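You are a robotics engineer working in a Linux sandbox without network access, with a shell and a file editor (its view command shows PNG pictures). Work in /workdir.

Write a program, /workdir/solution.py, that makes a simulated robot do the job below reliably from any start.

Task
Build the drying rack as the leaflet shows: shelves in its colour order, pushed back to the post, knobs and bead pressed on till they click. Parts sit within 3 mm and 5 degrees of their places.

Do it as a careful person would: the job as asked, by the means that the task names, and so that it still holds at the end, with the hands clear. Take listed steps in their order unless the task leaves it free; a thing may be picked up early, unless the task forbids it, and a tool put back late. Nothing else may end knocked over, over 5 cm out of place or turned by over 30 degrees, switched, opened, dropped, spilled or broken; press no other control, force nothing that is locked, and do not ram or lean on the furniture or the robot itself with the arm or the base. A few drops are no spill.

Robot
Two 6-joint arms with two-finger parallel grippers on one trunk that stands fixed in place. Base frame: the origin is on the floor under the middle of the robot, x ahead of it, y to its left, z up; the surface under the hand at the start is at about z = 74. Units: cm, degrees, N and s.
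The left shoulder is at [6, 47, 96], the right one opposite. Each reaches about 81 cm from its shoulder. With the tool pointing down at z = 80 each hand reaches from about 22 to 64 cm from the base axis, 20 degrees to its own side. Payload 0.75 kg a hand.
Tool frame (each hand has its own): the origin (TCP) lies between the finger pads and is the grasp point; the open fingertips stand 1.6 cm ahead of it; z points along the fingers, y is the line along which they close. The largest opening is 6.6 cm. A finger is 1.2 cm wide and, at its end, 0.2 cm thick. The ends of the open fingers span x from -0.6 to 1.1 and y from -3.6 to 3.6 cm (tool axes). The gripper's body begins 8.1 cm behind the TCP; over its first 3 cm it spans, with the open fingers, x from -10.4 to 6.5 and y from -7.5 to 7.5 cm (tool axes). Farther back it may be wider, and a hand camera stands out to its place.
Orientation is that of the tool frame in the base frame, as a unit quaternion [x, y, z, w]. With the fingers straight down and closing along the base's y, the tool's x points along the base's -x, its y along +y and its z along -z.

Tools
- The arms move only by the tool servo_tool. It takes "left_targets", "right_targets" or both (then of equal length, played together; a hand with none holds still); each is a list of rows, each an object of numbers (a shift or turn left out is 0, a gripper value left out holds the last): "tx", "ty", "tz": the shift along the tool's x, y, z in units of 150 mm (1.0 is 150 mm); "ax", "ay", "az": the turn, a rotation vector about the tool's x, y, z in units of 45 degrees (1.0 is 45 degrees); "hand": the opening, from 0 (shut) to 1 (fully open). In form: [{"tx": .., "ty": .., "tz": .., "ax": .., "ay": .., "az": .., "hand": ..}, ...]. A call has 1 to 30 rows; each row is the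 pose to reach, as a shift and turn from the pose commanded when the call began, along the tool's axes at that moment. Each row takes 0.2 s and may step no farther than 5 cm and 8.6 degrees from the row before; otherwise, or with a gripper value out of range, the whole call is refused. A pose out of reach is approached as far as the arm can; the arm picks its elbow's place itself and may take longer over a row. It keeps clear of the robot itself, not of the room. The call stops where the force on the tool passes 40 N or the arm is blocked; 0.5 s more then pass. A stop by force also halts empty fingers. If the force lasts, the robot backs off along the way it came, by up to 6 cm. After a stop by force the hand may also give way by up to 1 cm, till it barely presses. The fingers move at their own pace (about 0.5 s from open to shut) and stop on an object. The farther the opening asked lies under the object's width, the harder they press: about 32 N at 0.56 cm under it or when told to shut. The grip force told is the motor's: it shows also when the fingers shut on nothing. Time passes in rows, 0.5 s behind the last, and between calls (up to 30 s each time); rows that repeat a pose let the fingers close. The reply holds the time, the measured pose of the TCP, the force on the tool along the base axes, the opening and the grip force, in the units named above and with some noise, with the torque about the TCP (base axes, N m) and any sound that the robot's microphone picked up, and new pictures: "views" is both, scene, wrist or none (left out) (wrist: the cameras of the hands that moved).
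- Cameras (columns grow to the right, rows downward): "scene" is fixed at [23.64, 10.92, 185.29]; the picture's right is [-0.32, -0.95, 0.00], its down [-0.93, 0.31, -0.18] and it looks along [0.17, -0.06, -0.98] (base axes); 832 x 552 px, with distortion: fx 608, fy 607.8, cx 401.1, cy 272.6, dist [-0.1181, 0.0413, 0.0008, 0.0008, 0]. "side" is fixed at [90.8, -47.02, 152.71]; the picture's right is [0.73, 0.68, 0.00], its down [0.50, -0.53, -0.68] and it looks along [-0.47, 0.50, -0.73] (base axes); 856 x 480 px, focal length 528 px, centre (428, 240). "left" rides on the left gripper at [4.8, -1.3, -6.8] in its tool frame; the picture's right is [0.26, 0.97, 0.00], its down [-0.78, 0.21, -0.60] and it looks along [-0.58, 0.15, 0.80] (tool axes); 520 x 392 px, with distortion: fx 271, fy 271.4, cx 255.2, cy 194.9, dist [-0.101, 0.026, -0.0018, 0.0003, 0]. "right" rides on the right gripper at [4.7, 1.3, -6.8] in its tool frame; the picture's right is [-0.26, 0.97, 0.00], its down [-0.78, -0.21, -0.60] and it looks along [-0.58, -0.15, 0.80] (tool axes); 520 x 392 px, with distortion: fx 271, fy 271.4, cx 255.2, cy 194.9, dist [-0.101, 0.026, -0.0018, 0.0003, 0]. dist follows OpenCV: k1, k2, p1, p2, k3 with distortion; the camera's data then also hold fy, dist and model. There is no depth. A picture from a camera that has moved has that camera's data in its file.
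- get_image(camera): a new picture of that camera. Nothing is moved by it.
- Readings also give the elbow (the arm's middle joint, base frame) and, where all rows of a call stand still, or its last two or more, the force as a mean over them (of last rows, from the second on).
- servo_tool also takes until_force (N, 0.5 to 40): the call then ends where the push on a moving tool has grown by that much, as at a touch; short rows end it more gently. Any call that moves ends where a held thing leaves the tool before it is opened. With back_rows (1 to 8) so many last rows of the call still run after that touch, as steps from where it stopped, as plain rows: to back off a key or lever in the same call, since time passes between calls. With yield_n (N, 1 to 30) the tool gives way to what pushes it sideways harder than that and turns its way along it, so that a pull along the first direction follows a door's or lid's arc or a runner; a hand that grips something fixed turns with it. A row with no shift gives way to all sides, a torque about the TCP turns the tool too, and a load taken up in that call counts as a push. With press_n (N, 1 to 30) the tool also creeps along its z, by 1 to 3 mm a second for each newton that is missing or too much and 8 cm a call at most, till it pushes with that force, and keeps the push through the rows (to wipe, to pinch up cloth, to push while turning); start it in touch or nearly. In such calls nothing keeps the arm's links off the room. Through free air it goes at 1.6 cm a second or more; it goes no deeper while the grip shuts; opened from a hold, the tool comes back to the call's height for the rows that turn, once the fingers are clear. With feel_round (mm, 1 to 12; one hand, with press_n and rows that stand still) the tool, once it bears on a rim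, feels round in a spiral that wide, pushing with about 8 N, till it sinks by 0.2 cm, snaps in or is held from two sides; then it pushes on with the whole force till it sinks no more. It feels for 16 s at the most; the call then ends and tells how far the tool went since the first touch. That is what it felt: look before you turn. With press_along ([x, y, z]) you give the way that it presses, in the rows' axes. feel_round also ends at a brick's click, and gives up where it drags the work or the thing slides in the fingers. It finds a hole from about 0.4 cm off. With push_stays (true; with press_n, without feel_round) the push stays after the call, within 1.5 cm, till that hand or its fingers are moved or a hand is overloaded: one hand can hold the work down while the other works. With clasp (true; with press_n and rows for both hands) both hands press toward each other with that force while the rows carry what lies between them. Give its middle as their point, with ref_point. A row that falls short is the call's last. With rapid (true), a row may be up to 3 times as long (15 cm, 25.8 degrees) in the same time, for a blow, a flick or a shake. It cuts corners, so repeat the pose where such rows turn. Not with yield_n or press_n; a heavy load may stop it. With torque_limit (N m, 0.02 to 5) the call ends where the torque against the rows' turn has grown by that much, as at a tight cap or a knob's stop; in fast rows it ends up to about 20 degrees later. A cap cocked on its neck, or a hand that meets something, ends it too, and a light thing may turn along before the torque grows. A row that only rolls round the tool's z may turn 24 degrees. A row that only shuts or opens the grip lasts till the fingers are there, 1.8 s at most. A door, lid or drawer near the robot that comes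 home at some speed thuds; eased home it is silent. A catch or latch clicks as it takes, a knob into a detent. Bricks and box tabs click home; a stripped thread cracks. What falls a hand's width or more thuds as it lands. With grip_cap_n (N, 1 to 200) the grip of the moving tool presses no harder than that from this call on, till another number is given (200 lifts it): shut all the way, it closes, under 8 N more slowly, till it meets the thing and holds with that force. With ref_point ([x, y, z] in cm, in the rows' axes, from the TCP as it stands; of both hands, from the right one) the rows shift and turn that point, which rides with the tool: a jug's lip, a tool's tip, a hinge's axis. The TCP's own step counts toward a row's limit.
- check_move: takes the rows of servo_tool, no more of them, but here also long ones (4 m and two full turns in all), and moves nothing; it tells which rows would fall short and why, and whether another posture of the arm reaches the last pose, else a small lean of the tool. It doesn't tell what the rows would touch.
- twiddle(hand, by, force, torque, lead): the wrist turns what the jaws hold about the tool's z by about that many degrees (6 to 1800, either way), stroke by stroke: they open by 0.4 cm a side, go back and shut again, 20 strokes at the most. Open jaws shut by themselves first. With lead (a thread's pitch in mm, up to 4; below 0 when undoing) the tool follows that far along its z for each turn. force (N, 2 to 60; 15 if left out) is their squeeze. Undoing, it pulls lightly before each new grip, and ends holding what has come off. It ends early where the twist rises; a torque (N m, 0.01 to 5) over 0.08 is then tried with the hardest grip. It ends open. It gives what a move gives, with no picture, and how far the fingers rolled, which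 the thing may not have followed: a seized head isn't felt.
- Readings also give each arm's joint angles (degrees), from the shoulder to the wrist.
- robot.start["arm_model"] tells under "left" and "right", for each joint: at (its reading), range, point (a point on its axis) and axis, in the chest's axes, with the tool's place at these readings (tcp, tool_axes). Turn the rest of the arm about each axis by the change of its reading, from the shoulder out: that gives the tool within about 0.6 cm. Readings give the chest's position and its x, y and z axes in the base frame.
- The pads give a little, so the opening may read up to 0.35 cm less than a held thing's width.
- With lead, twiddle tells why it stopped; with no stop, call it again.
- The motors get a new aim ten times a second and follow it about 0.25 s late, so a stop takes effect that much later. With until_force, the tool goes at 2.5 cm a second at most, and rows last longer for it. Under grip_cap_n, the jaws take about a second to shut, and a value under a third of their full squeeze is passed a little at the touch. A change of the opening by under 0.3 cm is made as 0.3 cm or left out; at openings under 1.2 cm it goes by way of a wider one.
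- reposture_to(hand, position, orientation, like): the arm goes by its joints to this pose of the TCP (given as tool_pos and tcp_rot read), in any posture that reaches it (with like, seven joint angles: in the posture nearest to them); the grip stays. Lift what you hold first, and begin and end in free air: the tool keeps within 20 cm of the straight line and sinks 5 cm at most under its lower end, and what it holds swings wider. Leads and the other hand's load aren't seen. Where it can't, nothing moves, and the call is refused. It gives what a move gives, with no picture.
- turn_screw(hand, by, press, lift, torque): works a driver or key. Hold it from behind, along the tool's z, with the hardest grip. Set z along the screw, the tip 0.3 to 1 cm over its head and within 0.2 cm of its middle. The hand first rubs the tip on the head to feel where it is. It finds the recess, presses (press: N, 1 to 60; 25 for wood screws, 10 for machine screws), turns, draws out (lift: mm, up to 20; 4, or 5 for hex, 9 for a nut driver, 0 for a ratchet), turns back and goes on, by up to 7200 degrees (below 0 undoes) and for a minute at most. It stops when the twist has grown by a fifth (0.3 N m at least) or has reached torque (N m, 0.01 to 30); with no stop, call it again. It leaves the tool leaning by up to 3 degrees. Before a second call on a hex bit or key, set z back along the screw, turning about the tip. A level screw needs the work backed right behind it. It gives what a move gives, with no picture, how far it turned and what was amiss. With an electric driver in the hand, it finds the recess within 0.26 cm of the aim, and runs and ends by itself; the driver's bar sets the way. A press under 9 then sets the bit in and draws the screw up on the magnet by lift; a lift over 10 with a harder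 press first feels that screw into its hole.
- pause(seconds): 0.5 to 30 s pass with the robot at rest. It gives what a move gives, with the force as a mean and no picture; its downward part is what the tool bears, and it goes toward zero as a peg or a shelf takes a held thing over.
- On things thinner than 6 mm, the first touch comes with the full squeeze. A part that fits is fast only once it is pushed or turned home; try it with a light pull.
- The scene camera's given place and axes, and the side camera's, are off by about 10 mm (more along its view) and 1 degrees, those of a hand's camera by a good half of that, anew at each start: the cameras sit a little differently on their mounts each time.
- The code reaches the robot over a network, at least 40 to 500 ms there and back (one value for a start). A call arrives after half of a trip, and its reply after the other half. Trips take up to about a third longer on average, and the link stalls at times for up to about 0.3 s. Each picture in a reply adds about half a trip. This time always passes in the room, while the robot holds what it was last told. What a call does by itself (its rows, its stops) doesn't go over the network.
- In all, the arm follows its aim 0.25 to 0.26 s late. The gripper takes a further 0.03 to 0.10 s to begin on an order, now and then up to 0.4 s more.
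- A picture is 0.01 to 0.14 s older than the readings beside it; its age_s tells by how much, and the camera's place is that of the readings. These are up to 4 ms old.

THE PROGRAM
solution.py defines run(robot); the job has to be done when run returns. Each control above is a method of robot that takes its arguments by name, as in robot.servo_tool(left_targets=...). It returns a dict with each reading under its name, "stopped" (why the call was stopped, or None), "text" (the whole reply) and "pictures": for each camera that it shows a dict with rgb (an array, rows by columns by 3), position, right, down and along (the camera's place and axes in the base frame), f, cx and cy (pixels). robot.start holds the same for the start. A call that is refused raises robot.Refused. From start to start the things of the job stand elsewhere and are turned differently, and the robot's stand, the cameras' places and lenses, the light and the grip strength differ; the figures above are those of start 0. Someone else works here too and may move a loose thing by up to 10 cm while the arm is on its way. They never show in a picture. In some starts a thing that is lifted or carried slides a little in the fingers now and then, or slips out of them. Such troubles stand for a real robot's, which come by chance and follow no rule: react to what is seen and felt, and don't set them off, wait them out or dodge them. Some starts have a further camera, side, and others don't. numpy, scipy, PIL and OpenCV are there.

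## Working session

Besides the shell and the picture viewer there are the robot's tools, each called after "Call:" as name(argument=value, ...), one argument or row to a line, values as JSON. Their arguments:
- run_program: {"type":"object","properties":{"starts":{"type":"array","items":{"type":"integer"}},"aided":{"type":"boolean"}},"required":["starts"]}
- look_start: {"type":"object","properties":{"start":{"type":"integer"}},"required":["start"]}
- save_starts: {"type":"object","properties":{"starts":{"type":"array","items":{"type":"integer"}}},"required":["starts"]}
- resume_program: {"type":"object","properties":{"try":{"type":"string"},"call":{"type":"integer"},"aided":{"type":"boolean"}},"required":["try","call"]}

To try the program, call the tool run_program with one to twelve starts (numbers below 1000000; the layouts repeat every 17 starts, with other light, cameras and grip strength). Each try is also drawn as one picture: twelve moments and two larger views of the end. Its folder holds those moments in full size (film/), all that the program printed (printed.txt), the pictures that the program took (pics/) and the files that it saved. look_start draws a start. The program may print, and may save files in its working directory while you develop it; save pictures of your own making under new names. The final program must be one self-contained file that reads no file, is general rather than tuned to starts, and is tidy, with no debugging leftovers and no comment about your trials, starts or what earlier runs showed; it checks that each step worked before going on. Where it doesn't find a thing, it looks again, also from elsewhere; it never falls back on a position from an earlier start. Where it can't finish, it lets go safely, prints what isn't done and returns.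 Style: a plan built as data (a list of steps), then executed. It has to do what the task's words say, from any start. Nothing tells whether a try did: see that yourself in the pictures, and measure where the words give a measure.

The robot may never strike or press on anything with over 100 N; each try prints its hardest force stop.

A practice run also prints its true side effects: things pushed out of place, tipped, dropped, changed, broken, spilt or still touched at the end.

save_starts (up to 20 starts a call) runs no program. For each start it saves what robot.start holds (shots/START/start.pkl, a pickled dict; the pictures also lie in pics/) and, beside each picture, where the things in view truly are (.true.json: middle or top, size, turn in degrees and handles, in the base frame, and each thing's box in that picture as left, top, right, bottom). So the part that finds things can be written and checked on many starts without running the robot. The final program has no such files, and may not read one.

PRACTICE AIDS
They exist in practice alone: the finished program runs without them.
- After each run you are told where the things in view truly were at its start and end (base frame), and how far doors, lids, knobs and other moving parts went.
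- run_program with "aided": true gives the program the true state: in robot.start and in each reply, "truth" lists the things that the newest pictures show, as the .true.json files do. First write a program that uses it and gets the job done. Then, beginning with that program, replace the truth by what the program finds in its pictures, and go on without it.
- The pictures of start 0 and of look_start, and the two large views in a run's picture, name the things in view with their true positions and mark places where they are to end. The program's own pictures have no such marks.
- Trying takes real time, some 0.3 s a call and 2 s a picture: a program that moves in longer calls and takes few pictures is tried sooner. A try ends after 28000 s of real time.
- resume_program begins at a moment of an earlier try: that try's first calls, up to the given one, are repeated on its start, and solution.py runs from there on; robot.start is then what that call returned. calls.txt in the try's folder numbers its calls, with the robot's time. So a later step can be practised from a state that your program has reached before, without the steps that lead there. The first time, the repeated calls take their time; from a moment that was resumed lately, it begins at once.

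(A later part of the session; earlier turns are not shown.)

```bash
cd /workdir; wc -l src/*.py; cat src/m_rack.py
```

```text
     9 src/_head.py
   180 src/a_geom.py
   220 src/b_shape.py
    57 src/c_hand.py
   241 src/d_view.py
   178 src/e_parts.py
   155 src/f_belief.py
   125 src/g_space.py
   211 src/h_arms.py
   134 src/i_eyes.py
   154 src/j_find.py
   431 src/k_hands.py
   238 src/l_seek.py
   750 src/m_rack.py
   115 src/n_job.py
  3198 total
# ---------------------------------------------------------- building the rack

SWAY = 0.6
SAG = 0.08
STROKE = 1.1 * np.array([1, 1, 0.75, 0.55, 0.35, 0.16, 0])
PECK_RADII = (0.1, 0.17, 0.27, 0.12, 0.38)
WIGGLE = np.r_[np.linspace(0.08, 0.26, 14), 0.13, 0]
BASE_FRONT, STEEP = (0, -BASE[1], -0.9), 0.05
LOOSE = {"yoke": spread((0.7, 0.05, 0.5), (0.7, 1.5, 0.7)), "rod": spread((1.2, 0.1, 0.2), (0.7, 3, 0.7)),
         "shelf": spread((0.08, 1.0, 0.15), (3, 0.7, 0.7))}
NUDGED = {"base": spread((0.03, 0.03, 0.005), (0.03, 0.03, 0.15)), "yoke": spread((0.2, 0.02, 0.02), 0.1),
          "rod": spread((0.1, 0.02, 0.02), 0.1), "shelf": spread((0.03, 0.1, 0.03), (0.5, 0.1, 0.3))}


@dataclass
class Gate:
    """An opening that a part's nose has to find, so far short of the seat, and where it is checked on its way on.

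    The opening is made of the edges within reach of a point of the parent. A firm rim does not give way.
    """
    short: float
    stops: tuple
    middle: tuple
    reach: tuple
    firm: bool = False


@dataclass
class Seat:
    """Where a part belongs: its pose on its parent, and the way along which its nose goes in.

    The other hand's camera looks at the sights, along the sight way. If the part ends short,
    it is pushed at its tail. What slides is held up, with its nose down.
    """
    parent: str
    pose: np.ndarray
    way: np.ndarray
    nose: tuple
    tail: tuple
    gates: list
    sights: list
    sight_way: tuple
    standoff: float = 3.0
    slides: bool = False

    def before(self, short):
        """The part's pose on its parent so far short of the seat."""
        T = moved(self.pose, -self.way * short)
        if self.slides and short > 0:
            nose = shift(*self.nose)
            T = moved(T, EZ * min(0.55, short * 0.5)) @ nose @ turn(EX, -min(6.0, short) * DEG) @ inv(nose)
        return T

    def shorts(self):
        first = self.gates[0].short
        return [0, first / 3, first / 1.5, first, first + self.standoff]


def panel_seat(side):
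    x = side * SLOT_X
    return Seat("base", shift(x, SLOT_Y, 0), -EZ, (0, 0, -TENON), (0, 0, EAR_TOP),
                [Gate(TENON, (TENON - 0.5, -0.1), (x, SLOT_Y, 0), (0.8, 3.4, 0.1), True)],
                [(x, -3.8, 0), (x, 2.2, 0), (x, -6.3, 3), (x, 4.7, 3), (x, -6.3, 9), (0, -7.6, 0)], (side * 0.7, 0.7, -0.6))


def shelf_seat(level):
    z = RAILS[level]
    return Seat("base", shift(0, POST_Y - POST[0] - SHELF_HALF, z), EY, (0, SHELF_HALF, 0), (0, TONGUE_END, 0.2),
                [Gate(11.4, (10.2, 7.5, 4, 1, -0.03), (0, -6.3, z + 1), (7, 1.5, 3))],
                [(x, y, z + 1.6) for y in (-6.6, -10) for x in (-5, 5)], (0, 0.6, -0.8), 1.6, True)


def knob_seat(colour):
    peg = PEG_TOP - SHELF_HIGH
    return Seat(colour + " shelf", shift(0, PEG_Y, SHELF_HIGH + KNOB[1]), -EZ, (0, 0, -KNOB[1]), (0, 0, KNOB[1]),
                [Gate(peg, (peg - 0.45,), (0, PEG_Y, 1), (2, 2, 2))],
                [(0, PEG_Y, PEG_TOP + 0.1), (-1.7, PEG_Y, 1), (1.7, PEG_Y, 1), (-4, -SHELF_HALF, 1), (4, -SHELF_HALF, 1)],
                (0, 0.5, -0.4), 2.2)


ROD_HIGH = EAR_HOLE - PANEL_TOP - PLATE
EARS = np.array([(x, y, EAR_TOP) for y in (-1.7, 1.7) for x in (-SLOT_X, SLOT_X)])
SEATS = {
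    "left panel": panel_seat(-1),
    "right panel": panel_seat(1),
    "post": Seat("base", shift(0, POST_Y, -POST_DEPTH), -EZ, (0, 0, 0), (0, 0, POST[1]),
                 [Gate(POST_DEPTH, (POST_DEPTH - 0.45, 0.1), (0, POST_Y, 0), (1, 1, 0.1), True)],
                 [(0, POST_Y, 0), (0, POST_Y, 3), (0, POST_Y, 7)], (0, 0.7, -0.7)),
    "yoke": Seat("base", shift(0, SLOT_Y, PANEL_TOP + PLATE), -EZ, (0, 0, -PLATE), (0, 0, PLATE),
                 [Gate(EAR_TOP - PANEL_TOP, (4.3, 3.2, 0), (0, SLOT_Y, EAR_TOP), (8, 2, 3.5))],
                 [*EARS + [0, SLOT_Y, -1.5], *[(x, -3.4, EAR_TOP + 1.2) for x in (-8, 0, 8)]], (0.3, 1, -0.35)),
    "rod": Seat("yoke", frame((-SLOT_X - PLATE, 0, ROD_HIGH), EX, EZ), EX, (0, 0, ROD_LENGTH), (0, 0, -ROD_HEAD),
                [Gate(ROD_LENGTH, (14.1, 13.0, 8.5, 4.2), (-SLOT_X, 0, ROD_HIGH), (1, 2, 2)),
                 Gate(ROD_LENGTH - 2 * SLOT_X, (1.9, 0.7), (SLOT_X, 0, ROD_HIGH), (1, 2, 2))],
                [*[(x, -0.5, ROD_HIGH) for x in (-8.6, -10, -13, 0, 4)], *EARS - EZ * PANEL_TOP, (-8, -2.6, 0), (8, -2.6, 0)],
                (0.3, 0.9, -0.3), 2.5),
    "bead": Seat("rod", shift(z=ROD_LENGTH - ROD_TIP + BEAD[1]), -EZ, (0, 0, -BEAD[1]), (0, 0, BEAD[1]),
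                 [Gate(ROD_TIP, (ROD_TIP - 0.45,), (0, 0, ROD_LENGTH), (0.6, 0.6, 1.6))],
                 [(0, 0, ROD_LENGTH + z) for z in (0.3, 1.5, -3)], (0.1, 0.9, -0.3), 2.5),
}
BETWEEN_HANDS = Boxes.of((-5, 5, -12, 12, EAR_TOP + 2, 45))


class Builder(Seeker):
    """The steps of the leaflet."""

    def __init__(self, robot):
        super().__init__(robot)
        self.seats, self.colours, self.clicked, self.heavy = dict(SEATS), (), set(), set()
        self.sites, self.engaged, self.misses = None, None, {name: [] for name in KINDS}

    def take_order(self):
        """Give each shelf the seat that the leaflet shows it in."""
        self.colours = self.read_leaflet()
        for level, colour in enumerate(self.colours):
            self.seats[colour + " shelf"], self.seats[colour + " knob"] = shelf_seat(level), knob_seat(colour)

    # The base

    def base_boxes(self, places):
        return KINDS["base"].boxes.at([self.base_at(p) for p in places])

    def base_room(self, places, without=()):
        """How clear the base is of everything else on the table at each (x, y, yaw)."""
        others = [self.boxes(n) for n in self.things() if n not in ("base", *without) and not self.belief.holder(n)]
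        return self.base_boxes(places).room(Boxes.join(others))

    def in_the_way(self, *places):
        """The shelves and knobs that lie where the base is to go."""
        boxes = self.base_boxes(places)
        return [name for name in self.things() if name in COLOURED and boxes.room(self.boxes(name)).min() < 0.7]

    @staticmethod
    def base_at(place):
        return flat(place[0], place[1], TABLE + BASE[2], place[2])

    def in_rack(self, name, short=0.0):
        """The pose that a part is to have on the base."""
        return np.eye(4) if name == "base" else self.in_rack(self.seats[name].parent) @ self.seats[name].before(short)

    def effort(self, place, names, limit):
        """How hard it is to fit some parts to a base at this place, reckoned up to a limit."""
        total, base, order, away = 0.0, self.base_at(place), list(self.seats), self.in_the_way(place)
        for name in names:
            if total >= limit:
                break
            done = ["base"] + order[:order.index(name)]
            rack = [KINDS[other].boxes.at(base @ self.in_rack(other)) for other in done]
            path = [base @ self.in_rack(name, d) for d in self.seats[name].shorts()[::2]]
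            putting = taking = self.options(name, path, more=rack, without=done + away)
            if putting and name not in away:
                taking = self.options(name, lifted(self.belief.pose(name)), more=rack, without=done + away)
            ways = [taking[key][0] + putting[key][0] for key in taking if key in putting]
            if taking and name not in SOCKETS:
                ways.append(AWKWARD + sum(min(cost for cost, _ in found.values()) for found in (taking, putting)))
            total += min(ways, default=AWKWARD * (4 if putting else 8)) * (2 if name == "post" else 1)
        return total

    def push_effort(self, place):
        """How hard it is to push the base back from a place."""
        base = self.base_at(place)
        tools = moved(pokes(base[:3, 1], STEEP)[0], apply(base, BASE_FRONT))
        lines = np.stack([moved(tools, -3.0 * base[:3, 1]), tools], 1)
        uprights = [KINDS[name].boxes.at(base @ self.in_rack(name)) for name in SOCKETS]
        spaces = [self.space(hand, 0, without=["base", *SOCKETS, *COLOURED], more=uprights, alone=True) for hand in SIDE]
        return 0.5 + 0.3 * min(self.rate(space, lines).min() for space in spaces)

    def best_sites(self, heavy):
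        """Where the base best stands, with its front toward the robot: while it takes its uprights, and from then on.

        Of the things that may lie in its way, those in heavy cannot be moved.
        """
        light = set(COLOURED) - heavy
        places = np.array([(x, y, FACING + a * DEG) for x in np.arange(42, 55, 1.5) for y in np.arange(-18, 18.1, 1.5)
                           for a in range(-24, 25, 8)])
        places = places[self.base_room(places, light) > 1.0]
        if not len(places):
            raise Trouble("there is no room for the base")
        x, y, yaw = places.T
        costs = ((x - 44) / 5) ** 2 + ((y - 1) / 8) ** 2 + ((yaw - FACING) / (20 * DEG)) ** 2
        least, best = np.inf, None
        for cost, last in sorted(zip(costs, places), key=lambda item: item[0])[:150]:
            cost += self.effort(last, ["yoke", "rod"] + [colour + " shelf" for colour in self.colours], least - cost)
            for nearer in (0, 4, 7, 10):
                first = last - nearer * heading(last[2] + np.pi / 2)
                if cost < least and self.base_room([first], light)[0] > 1.0:
                    total = cost + 2.5 * len(self.in_the_way(*self.lane(first, last))) + (self.push_effort(first) if nearer else 0)
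                    total += self.effort(first, list(SOCKETS)[::-1], least - total)
                    if total < least:
                        least, best = total, (first, last)
        trace("note", "site cost %.1f nearer %.0f %s" % (least, norm(best[0] - best[1]), self.in_the_way(*self.lane(*best))))
        return best

    @staticmethod
    def lane(first, last):
        """Places of the base that cover its way from one site to the other, and the fingers that push it."""
        return [first, last] + ([first + 3 * unit(first - last)] if norm(first - last) else [])

    def clear_sites(self):
        """Choose where the base is to stand, and move what lies there."""
        for hold in list(self.holds.values()):
            self.put_aside(hold)
        self.sites = self.best_sites(self.heavy)
        self.reserved = self.base_boxes(self.lane(*self.sites)).columns(1.0)
        for name in self.in_the_way(*self.lane(*self.sites)):
            self.heavy.add(name)
            self.locate(name)
            self.move_away(name)

    def base_path(self, site):
        """Poses along which the base can slide and turn to the site."""
        T = self.belief.pose("base")
        start = np.r_[T[:2, 3], site[2] + wrap(yaw_of(T) - site[2])]
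        middle = np.mean([self.belief.pose(hand + " board")[1, 3] for hand in SIDE])
        nodes = [start, site] + [np.array([x, middle + dy, yaw]) for x in np.arange(39, 55, 3.0)
                                 for dy in (-1.5, 0, 1.5) for yaw in (start[2], site[2])]
        least = min(0.7, self.base_room([start])[0] - 0.1)

        def length(a, b):
            return norm((a - b) * [1, 1, 9]) + 0.5 + max(0, a[0] + b[0] - 88) * abs(a[2] - b[2])

        def between(a, b):
            count = int(norm((a - b) * [1, 1, 14]) / 1.2) + 1
            return [a + (b - a) * (k + 1) / count for k in range(count)]

        for need in (max(least, 0.7), least, least - 0.5):
            path = shortest_path([[length(a, b) for a in nodes] for b in nodes],
                                 lambda i, j: self.base_room(between(nodes[i], nodes[j])).min() >= need)
            if path:
                return [self.base_at(p) for i, j in zip(path, path[1:]) for p in between(nodes[i], nodes[j])]
        raise Trouble("there is no room to turn the base")

    def square_base(self, within=0.9):
        """Slide the base, by one of its slots, to its first site."""
        if self.sites is None or self.base_room(self.sites).min() < 0:
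            self.clear_sites()
        site = self.sites[0]
        trace("note", "site %s" % site)
        for _ in range(7):
            now = self.belief.pose("base")
            cm, angle = gap(now, self.base_at(site))
            if cm < within and angle < 4.4 * DEG * within:
                return
            path, best, within = self.base_path(site), None, 0.9
            for hand in self.free_hands(now[:3, 3]):
                space = self.space(hand, 3.0, without=["base"], alone=True)
                for grip in KINDS["base"].grips:
                    tools = np.array([now] + path) @ grip.tool
                    postures, good = line_postures(hand, np.stack([backed(tools, HOVER), tools], 1).reshape(-1, 4, 4))
                    good = np.logical_and.accumulate(good & (space.room(postures) > 0))
                    count = good.sum() // 2 - 1
                    if count > 0:
                        worth = 10 * count / len(path) - grip.cost - 0.3 * strain(postures[good]).max()
                        if best is None or worth > best[0]:
                            best = worth, count, Hold("base", hand, grip, np.eye(4), np.eye(4))
            if best is None:
                raise Trouble("no hand can move the base")
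            _, count, hold = best
            trace("note", "drag %s %d/%d cost %.2f" % (hold.hand, count, len(path), hold.grip.cost))
            self.drag(hold, path[:count])
        raise Trouble("the base did not come to its site")

    def drag(self, hold, path):
        """Slide the base along a path. It may twist in the fingers, which are set square to it again to let go."""
        hand = hold.hand
        self.make_way(hand, [T @ hold.grip.tool for T in path[::4] + path[-1:]])
        self.take(hold)
        poses = [moved(T @ inv(self.belief.local["base"]), EZ * 0.1) for T in path]
        self.arms.run(hand, self.arms.readings(hand, poses), free=False)
        self.arms.line(hand, poses[-1], free=False)
        self.belief.loosen("base", self.eyes.in_fingers("base", spread(0.3, 6)))
        self.belief.attach("base", None)
        self.belief.assume(None, "base", path[-1], FLAT)
        self.eyes.look(hand, "base")
        self.arms.line(hand, self.belief.pose("base") @ hold.grip.tool, 0.4, free=False)
        self.let_go(hold)
        self.belief.loosen("base", spread((0.3, 0.3, 0.1), (1, 1, 3)))
        self.belief.assume(None, "base", path[-1], FLAT)
        self.arms.grip(hand, OPEN)
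        if not self.eyes.look(hand, "base"):
            raise Missing("base")

    def push_base(self):
        """Push the base back to its last site, where there is room before it for the shelves."""
        for _ in range(4):
            base = self.belief.pose("base")
            way = unit(base[:3, 1] * [1, 1, 0])
< truncated lines 305-479 >
..., gate, short, aside, cameras):
        """Take the part on along its way in; False if something holds it up."""
        for attempt, over in enumerate((0, 0.15, 0.4, 0.7)):
            before = self.short(hold)
            inside = before < gate.short - 0.35
            self.along(hold, np.linspace(before, short - over * inside, 6 if before - short < 1.5 else 9)[1:], aside,
                       free=hold.name == "rod" and not attempt)
            trace("nose", self, hold)
            if self.short(hold) < short + 0.25 or self.is_level(hold.name):
                self.sight(hold, cameras)
            if self.short(hold) < short + 0.25:
                return True
            if attempt or abs(self.short(hold) - gate.short) < 0.2 or self.sway(hold.name) > 0.4:
                self.wiggle(hold, gate, aside, 2.4 * attempt)
                trace("note", "wiggled")
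                self.sight(hold, cameras)
                if self.short(hold) < short + 0.25:
                    return True
                if self.short(hold) > gate.short - (0.35 if attempt else 0.1) or self.sway(hold.name) > 0.6:
                    return False
        return self.short(hold) < short + 0.6

    def feel_rim(self, hold, gate, camera):
        """A nose that is held up by a rim tells how high the rim is, which a camera cannot tell from how far it is."""
        belief, seat = self.belief, self.seats[hold.name]
        error = self.short(hold) - gate.short
        if 0.12 < error < 0.45:
            sight = unit(belief.pose(camera + " camera", seat.parent)[:3, 3] - gate.middle)
            belief.loosen("mouth", np.pad(np.outer(sight, sight) + 0.3 * np.outer(seat.way, seat.way), (0, 3)) * error ** 2)
            row = seat.way @ lever(belief.pose(hold.hand, "mouth")[:3, :3] @ self.nose(hold)
                                   + (belief.pose(hold.hand, "mouth") - belief.pose("nose", "mouth"))[:3, 3])[:3]
            belief.learn("mouth", "nose", np.outer(row, row) / 0.06 ** 2, row * error / 0.06 ** 2)
            trace("note", "rim %.2f -> %.2f" % (error, self.short(hold) - gate.short))

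    def insert(self, hold, cameras):
        """Take the part in by sight; where its nose meets a rim, it is drawn back and tried a little aside."""
        for number, gate in enumerate(self.seats[hold.name].gates):
            if number:
                self.focus(hold, gate)
                self.sight(hold, cameras, details=["mouth"])
            misses = self.misses[hold.name]
            for aside in pecks(PECK_RADII[len(misses) % len(PECK_RADII)]) + (0, SAG * self.is_level(hold.name)):
                trace("note", "peck %s %.1f %s mouth %s" % (hold.name, gate.short, aside, self.belief.local["mouth"][:3, 3]))
                self.aim(hold, gate, aside, cameras)
                if (all(self.advance(hold, gate, short, aside, cameras) for short in gate.stops)
                        or self.short(hold) < min(gate.stops[-1] + 0.55, gate.short - 0.6)):
                    break
                if gate.firm:
                    self.feel_rim(hold, gate, cameras[-1])
                    if self.space(hold.hand, hold.grip.width, alone=True).room([self.arms.posture(hold.hand)])[0] < -0.2:
                        raise Trouble("the %s has turned in the fingers" % hold.name)
            else:
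                misses.append(self.belief.pose(cameras[-1] + " camera")[:3, 3])
                raise Trouble("the %s does not go in" % hold.name)
        if self.sway(hold.name) > 0.2:
            self.along(hold, self.short(hold) + np.linspace(0, min(self.sway(hold.name) + 0.2, 1.0), 6)[1:])
            self.sight(hold, cameras)

    def leave(self, hold, cameras, pressed=False):
        """Let go of a part in its seat, and see how it sits. Under a pressed part the seat has given way, and comes back."""
        name, seat, belief, self.engaged = hold.name, self.seats[hold.name], self.belief, None
        belief.local[name] = belief.pose(seat.parent, hold.hand) @ seat.before(0.15) if pressed else belief.local[name] @ inv(hold.put)
        self.eyes.slack[name] = LOOSE.get(name.split()[-1], spread(0.05 + 0.7 * np.abs(seat.way), 1.5))
        self.let_go(hold, seat.parent)
        belief.loosen(name, spread(0.15, 0.5))
        belief.assume(seat.parent, name, seat.pose, self.eyes.slack[name] + spread(5 * np.abs(seat.way), 0))
        self.inspect(name, cameras)

    def inspect(self, name, cameras, enough=all):
        """See how a part sits in its seat. Of a small one it is the click that tells."""
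        seat = self.seats[name]
        marks = self.marks(name)
        self.belief.loosen(name, spread(0.03 + 0.3 * np.abs(seat.way), 0.5))
        seen = [name in self.eyes.look(camera, *marks, name) for camera in cameras]
        trace("seat", name, offset(seat.pose, self.belief.local[name]))
        if not enough(seen) and not is_small(name):
            raise Missing(name)

    def guesses(self, camera, view, name):
        """A part that was left in its seat may also be anywhere along its way in."""
        found = super().guesses(camera, view, name)
        if self.placed(name) and not is_small(name):
            way, droop = self.way(name), np.cross(EZ, self.way(name)) * 6 * DEG
            for short in np.arange(0, self.seats[name].gates[0].short, 1.0):
                found += [(0.5, nudge(self.seated(name), np.r_[-way * short, droop * k]))
                          for k in ((-1, 0, 1) if self.is_level(name) else (0,))]
        return found

    def find(self, name):
        """Look for a thing; a part that is still on its way in stays with its parent."""
        placed = self.placed(name)
        super().find(name)
        if placed:
            seat, d = self.seats[name], offset(self.seated(name), self.belief.pose(name))
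            if norm(np.cross(self.way(name), d[:3])) < 2 and norm(d[3:]) < 15 * DEG:
                self.belief.attach(name, seat.parent)
                if not self.stuck(name):
                    self.belief.assume(seat.parent, name, seat.pose, spread(0.1 + 50 * np.abs(seat.way), 1.5))

    def lack(self, name):
        """How far a part that has been let go is short of its seat."""
        seat = self.seats[name]
        return float(seat.way @ (seat.pose - self.belief.local[name])[:3, 3])

    def push_home(self, name, left=0.0):
        """Push a part on with the fingertips until it is no more than a little short of its seat."""
        seat = self.seats[name]
        for extra in (0, 0.2, 0.5, 0.9):
            if self.lack(name) < 0.15 + left:
                return
            for hold in list(self.holds.values()):
                self.put_aside(hold)
            depth = self.lack(name) - left
            hand, _ = self.touch(name, seat.tail, self.way(name), depth=depth + extra)
            self.draw_back(hand, self.way(name))
            self.belief.local[name] = moved(self.belief.local[name], seat.way * depth)
            self.inspect(name, [hand])
        if self.lack(name) > 0.28:
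            raise Trouble("the %s does not go home" % name)

    def placed(self, name):
        return name in self.seats and self.belief.parent.get(name) == self.seats[name].parent

    def stuck(self, name):
        """Whether a part that has been let go is too far out to be pushed home."""
        gates = self.seats[name].gates
        return self.lack(name) > (gates[0].short - 0.4 if len(gates) == 1 else gates[-1].short - 1.2)

    def fit(self, name):
        """Take a part and put it into its seat."""
        if not any(map(self.placed, self.seats)):
            self.square_base(2.5)
        if not self.placed(name) or self.stuck(name):
            hold = self.fetch(name)
            cameras = self.bring(hold)
            self.insert(hold, cameras)
            self.leave(hold, cameras)
        self.push_home(name, 0.1)
        if not self.is_level(name):
            self.join(name)

    def join(self, name):
        """A part that cannot shift in its seat is seen as one with its parent from now on."""
        seat = self.seats[name]
        self.eyes.joined.setdefault(seat.parent, {})[name] = seat.pose
        self.belief.loosen(name, spread(0.1, 0.5))
        self.belief.assume(seat.parent, name, seat.pose, spread(0.02, 0.1))

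    # Parts that click on

    def press(self, name, points, most, course=None):
        """Press a part on harder and harder until there is a click.

        Of the points that ride with the tools, the first presses and goes along the course; a second one holds against it.
        """
        arms, way, first = self.arms, self.way(name), next(iter(points))
        course = way if course is None else course
        goals = {hand: arms.tool(hand) for hand in points}
        trims = {hand: np.zeros(6) for hand in points}
        aims = {hand: self.belief.joints[hand] for hand in points}
        start, clicks, sunk = goals[first], arms.clicks, 0.0
        for newtons in np.arange(2, most + 1, 2):
            paths = {}
            goals[first] = moved(start, course * sunk / (course @ way))
            for hand, point in points.items():
                trims[hand] += 0.6 * offset(arms.tool(hand), goals[hand])
                aim = arms.readings(hand, [nudge(goals[hand], trims[hand])], point)[0]
                aim = aim + arms.strained(hand, aim, point, way * newtons * (1 if hand == first else -1))
                paths[hand], aims[hand] = list(np.linspace(aims[hand], aim, 4)[1:]), aim
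            reply = arms.play(paths, free=False)
            sunk = -way @ arms.miss(first, start, points[first])
            trace("press", self, sunk, newtons, goals)
            if arms.clicks > clicks or sunk > (2.6 if len(points) == 1 else 1.4) or any(
                    norm(reply[hand + "_contact_force"]) > 35 for hand in points):
                break
        arms.play({hand: list(np.linspace(aims[hand], self.belief.joints[hand], 7)[1:]) for hand in points}, free=False)

    def clicks_home(self, name, action):
        """Do something to a part that is not yet fast, and note whether it has clicked."""
        clicks = self.arms.clicks
        try:
            if name not in self.clicked:
                action()
        finally:
            if self.arms.clicks > clicks:
                self.clicked.add(name)

    def fit_bead(self):
        """Press the bead onto the rod, whose head the left hand holds against it."""
        apart, way = [BETWEEN_HANDS.at(self.belief.pose("base"))], self.way("bead")

        def put_on():
            hold = None if self.placed("bead") else self.fetch("bead", ["right"], apart)
            if hold:
                self.aim(hold, self.seats["bead"].gates[0], (0, 0), self.bring(hold))
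            depth = self.lack("rod") - 0.15
            points = dict([self.touch("rod", self.seats["rod"].tail, -way, ["left"], apart, depth)])
            self.belief.local["rod"] = moved(self.belief.local["rod"], self.seats["rod"].way * max(depth, 0))
            clicks = self.arms.clicks
            if hold:
                self.insert(hold, ["right"])
                self.press("bead", {"right": self.nose(hold), **points}, 4)
                self.leave(hold, ["right"])
            if self.arms.clicks == clicks:
                self.press("bead", dict([self.touch("bead", self.seats["bead"].tail, way, ["right"], apart), *points.items()]), 30)
                self.draw_back("right", way)
            self.draw_back("left", -way)
            self.inspect("rod", ["left"])

        self.fit("rod")
        self.clicks_home("bead", put_on)
        if "bead" not in self.clicked:
            raise Trouble("the bead has not clicked")
        self.join("bead")
        self.push_home("rod")
        self.join("yoke")

    def fit_shelf(self, level):
        self.fit(self.colours[level] + " shelf")

    def fit_knob(self, level):
        """Press a knob onto its shelf, which tips forward under it and is pushed back to the post afterwards."""
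        name, shelf = self.colours[level] + " knob", self.colours[level] + " shelf"

        def put_on():
            hold = self.fetch(name)
            cameras = self.bring(hold)
            self.insert(hold, cameras)
            self.press(name, {hold.hand: self.nose(hold)}, 14)
            self.leave(hold, cameras, True)
            self.inspect(shelf, cameras)

        def press_top():
            way = self.way(name)
            hand, tip = self.touch(name, self.seats[name].tail, way)
            self.press(name, {hand: tip}, 30, way - 0.45 * self.way(shelf))
            self.draw_back(hand, way)
            self.inspect(shelf, [hand])

        self.fit(shelf)
        if not self.placed(name):
            self.clicks_home(name, put_on)
        self.clicks_home(name, press_top)
        self.push_home(shelf)
        if name not in self.clicked:
            raise Trouble("the %s has not clicked" % name)
        self.join(name)

    # The finished rack

    def pull_back(self, name):
        """Draw a shelf that has gone too far and tips the post back to its seat, where the fingers can get at it."""
        options = self.options(name, [self.belief.pose(name)])
        if options:
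            hand, number = min(options, key=lambda key: options[key][0])
            hold, back = Hold(name, hand, KINDS[name].grips[number], np.eye(4), np.eye(4)), self.lack(name) + 0.05
            self.pinch(hold)
            self.arms.line(hand, moved(self.arms.tool(hand), self.way(name) * back), 0.1, free=False, point=FINGERTIP)
            self.belief.local[name] = moved(self.belief.local[name], self.seats[name].way * back)
            self.withdraw(hold)
            self.arms.grip(hand, OPEN)

    def measure(self, names):
        """See from both sides of the rack how some parts sit."""
        base, cameras = self.belief.pose("base"), []
        self.belief.loosen("base", spread((0.3, 0.3, 0.01), (0.03, 0.03, 1)))
        for hand, side in SIDE.items():
            sights = [(-side * x, y, z) for x, y, z in ((1.7, -11, 2), (1.7, -11, 12), (7.5, -1, 18), (5, -6, 6))]
            if self.watch(hand, apply(base, sights), 22, base[:3, :3] @ (side, 0.7, -0.5)) and self.eyes.look(hand, "base"):
                cameras.append(hand)
        if not cameras:
            raise Missing("base")
        for name in names:
            self.inspect(name, cameras, any)

    def check(self):
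        """Look the rack over, and set right what has shifted."""
        sliding = [colour + " shelf" for colour in self.colours] + ["rod"]
        for within in (0.16, 0.17, 0.19, 0.22, 0.25):
            self.measure(sliding)
            deep = [name for name in sliding[:-1] if self.lack(name) < -0.04 - within]
            short = [name for name in sliding if self.lack(name) > within]
            if not deep and not short:
                return
            for name in deep:
                self.pull_back(name)
            for name in short:
                self.push_home(name)
        raise Trouble("parts do not stay in their places")
```

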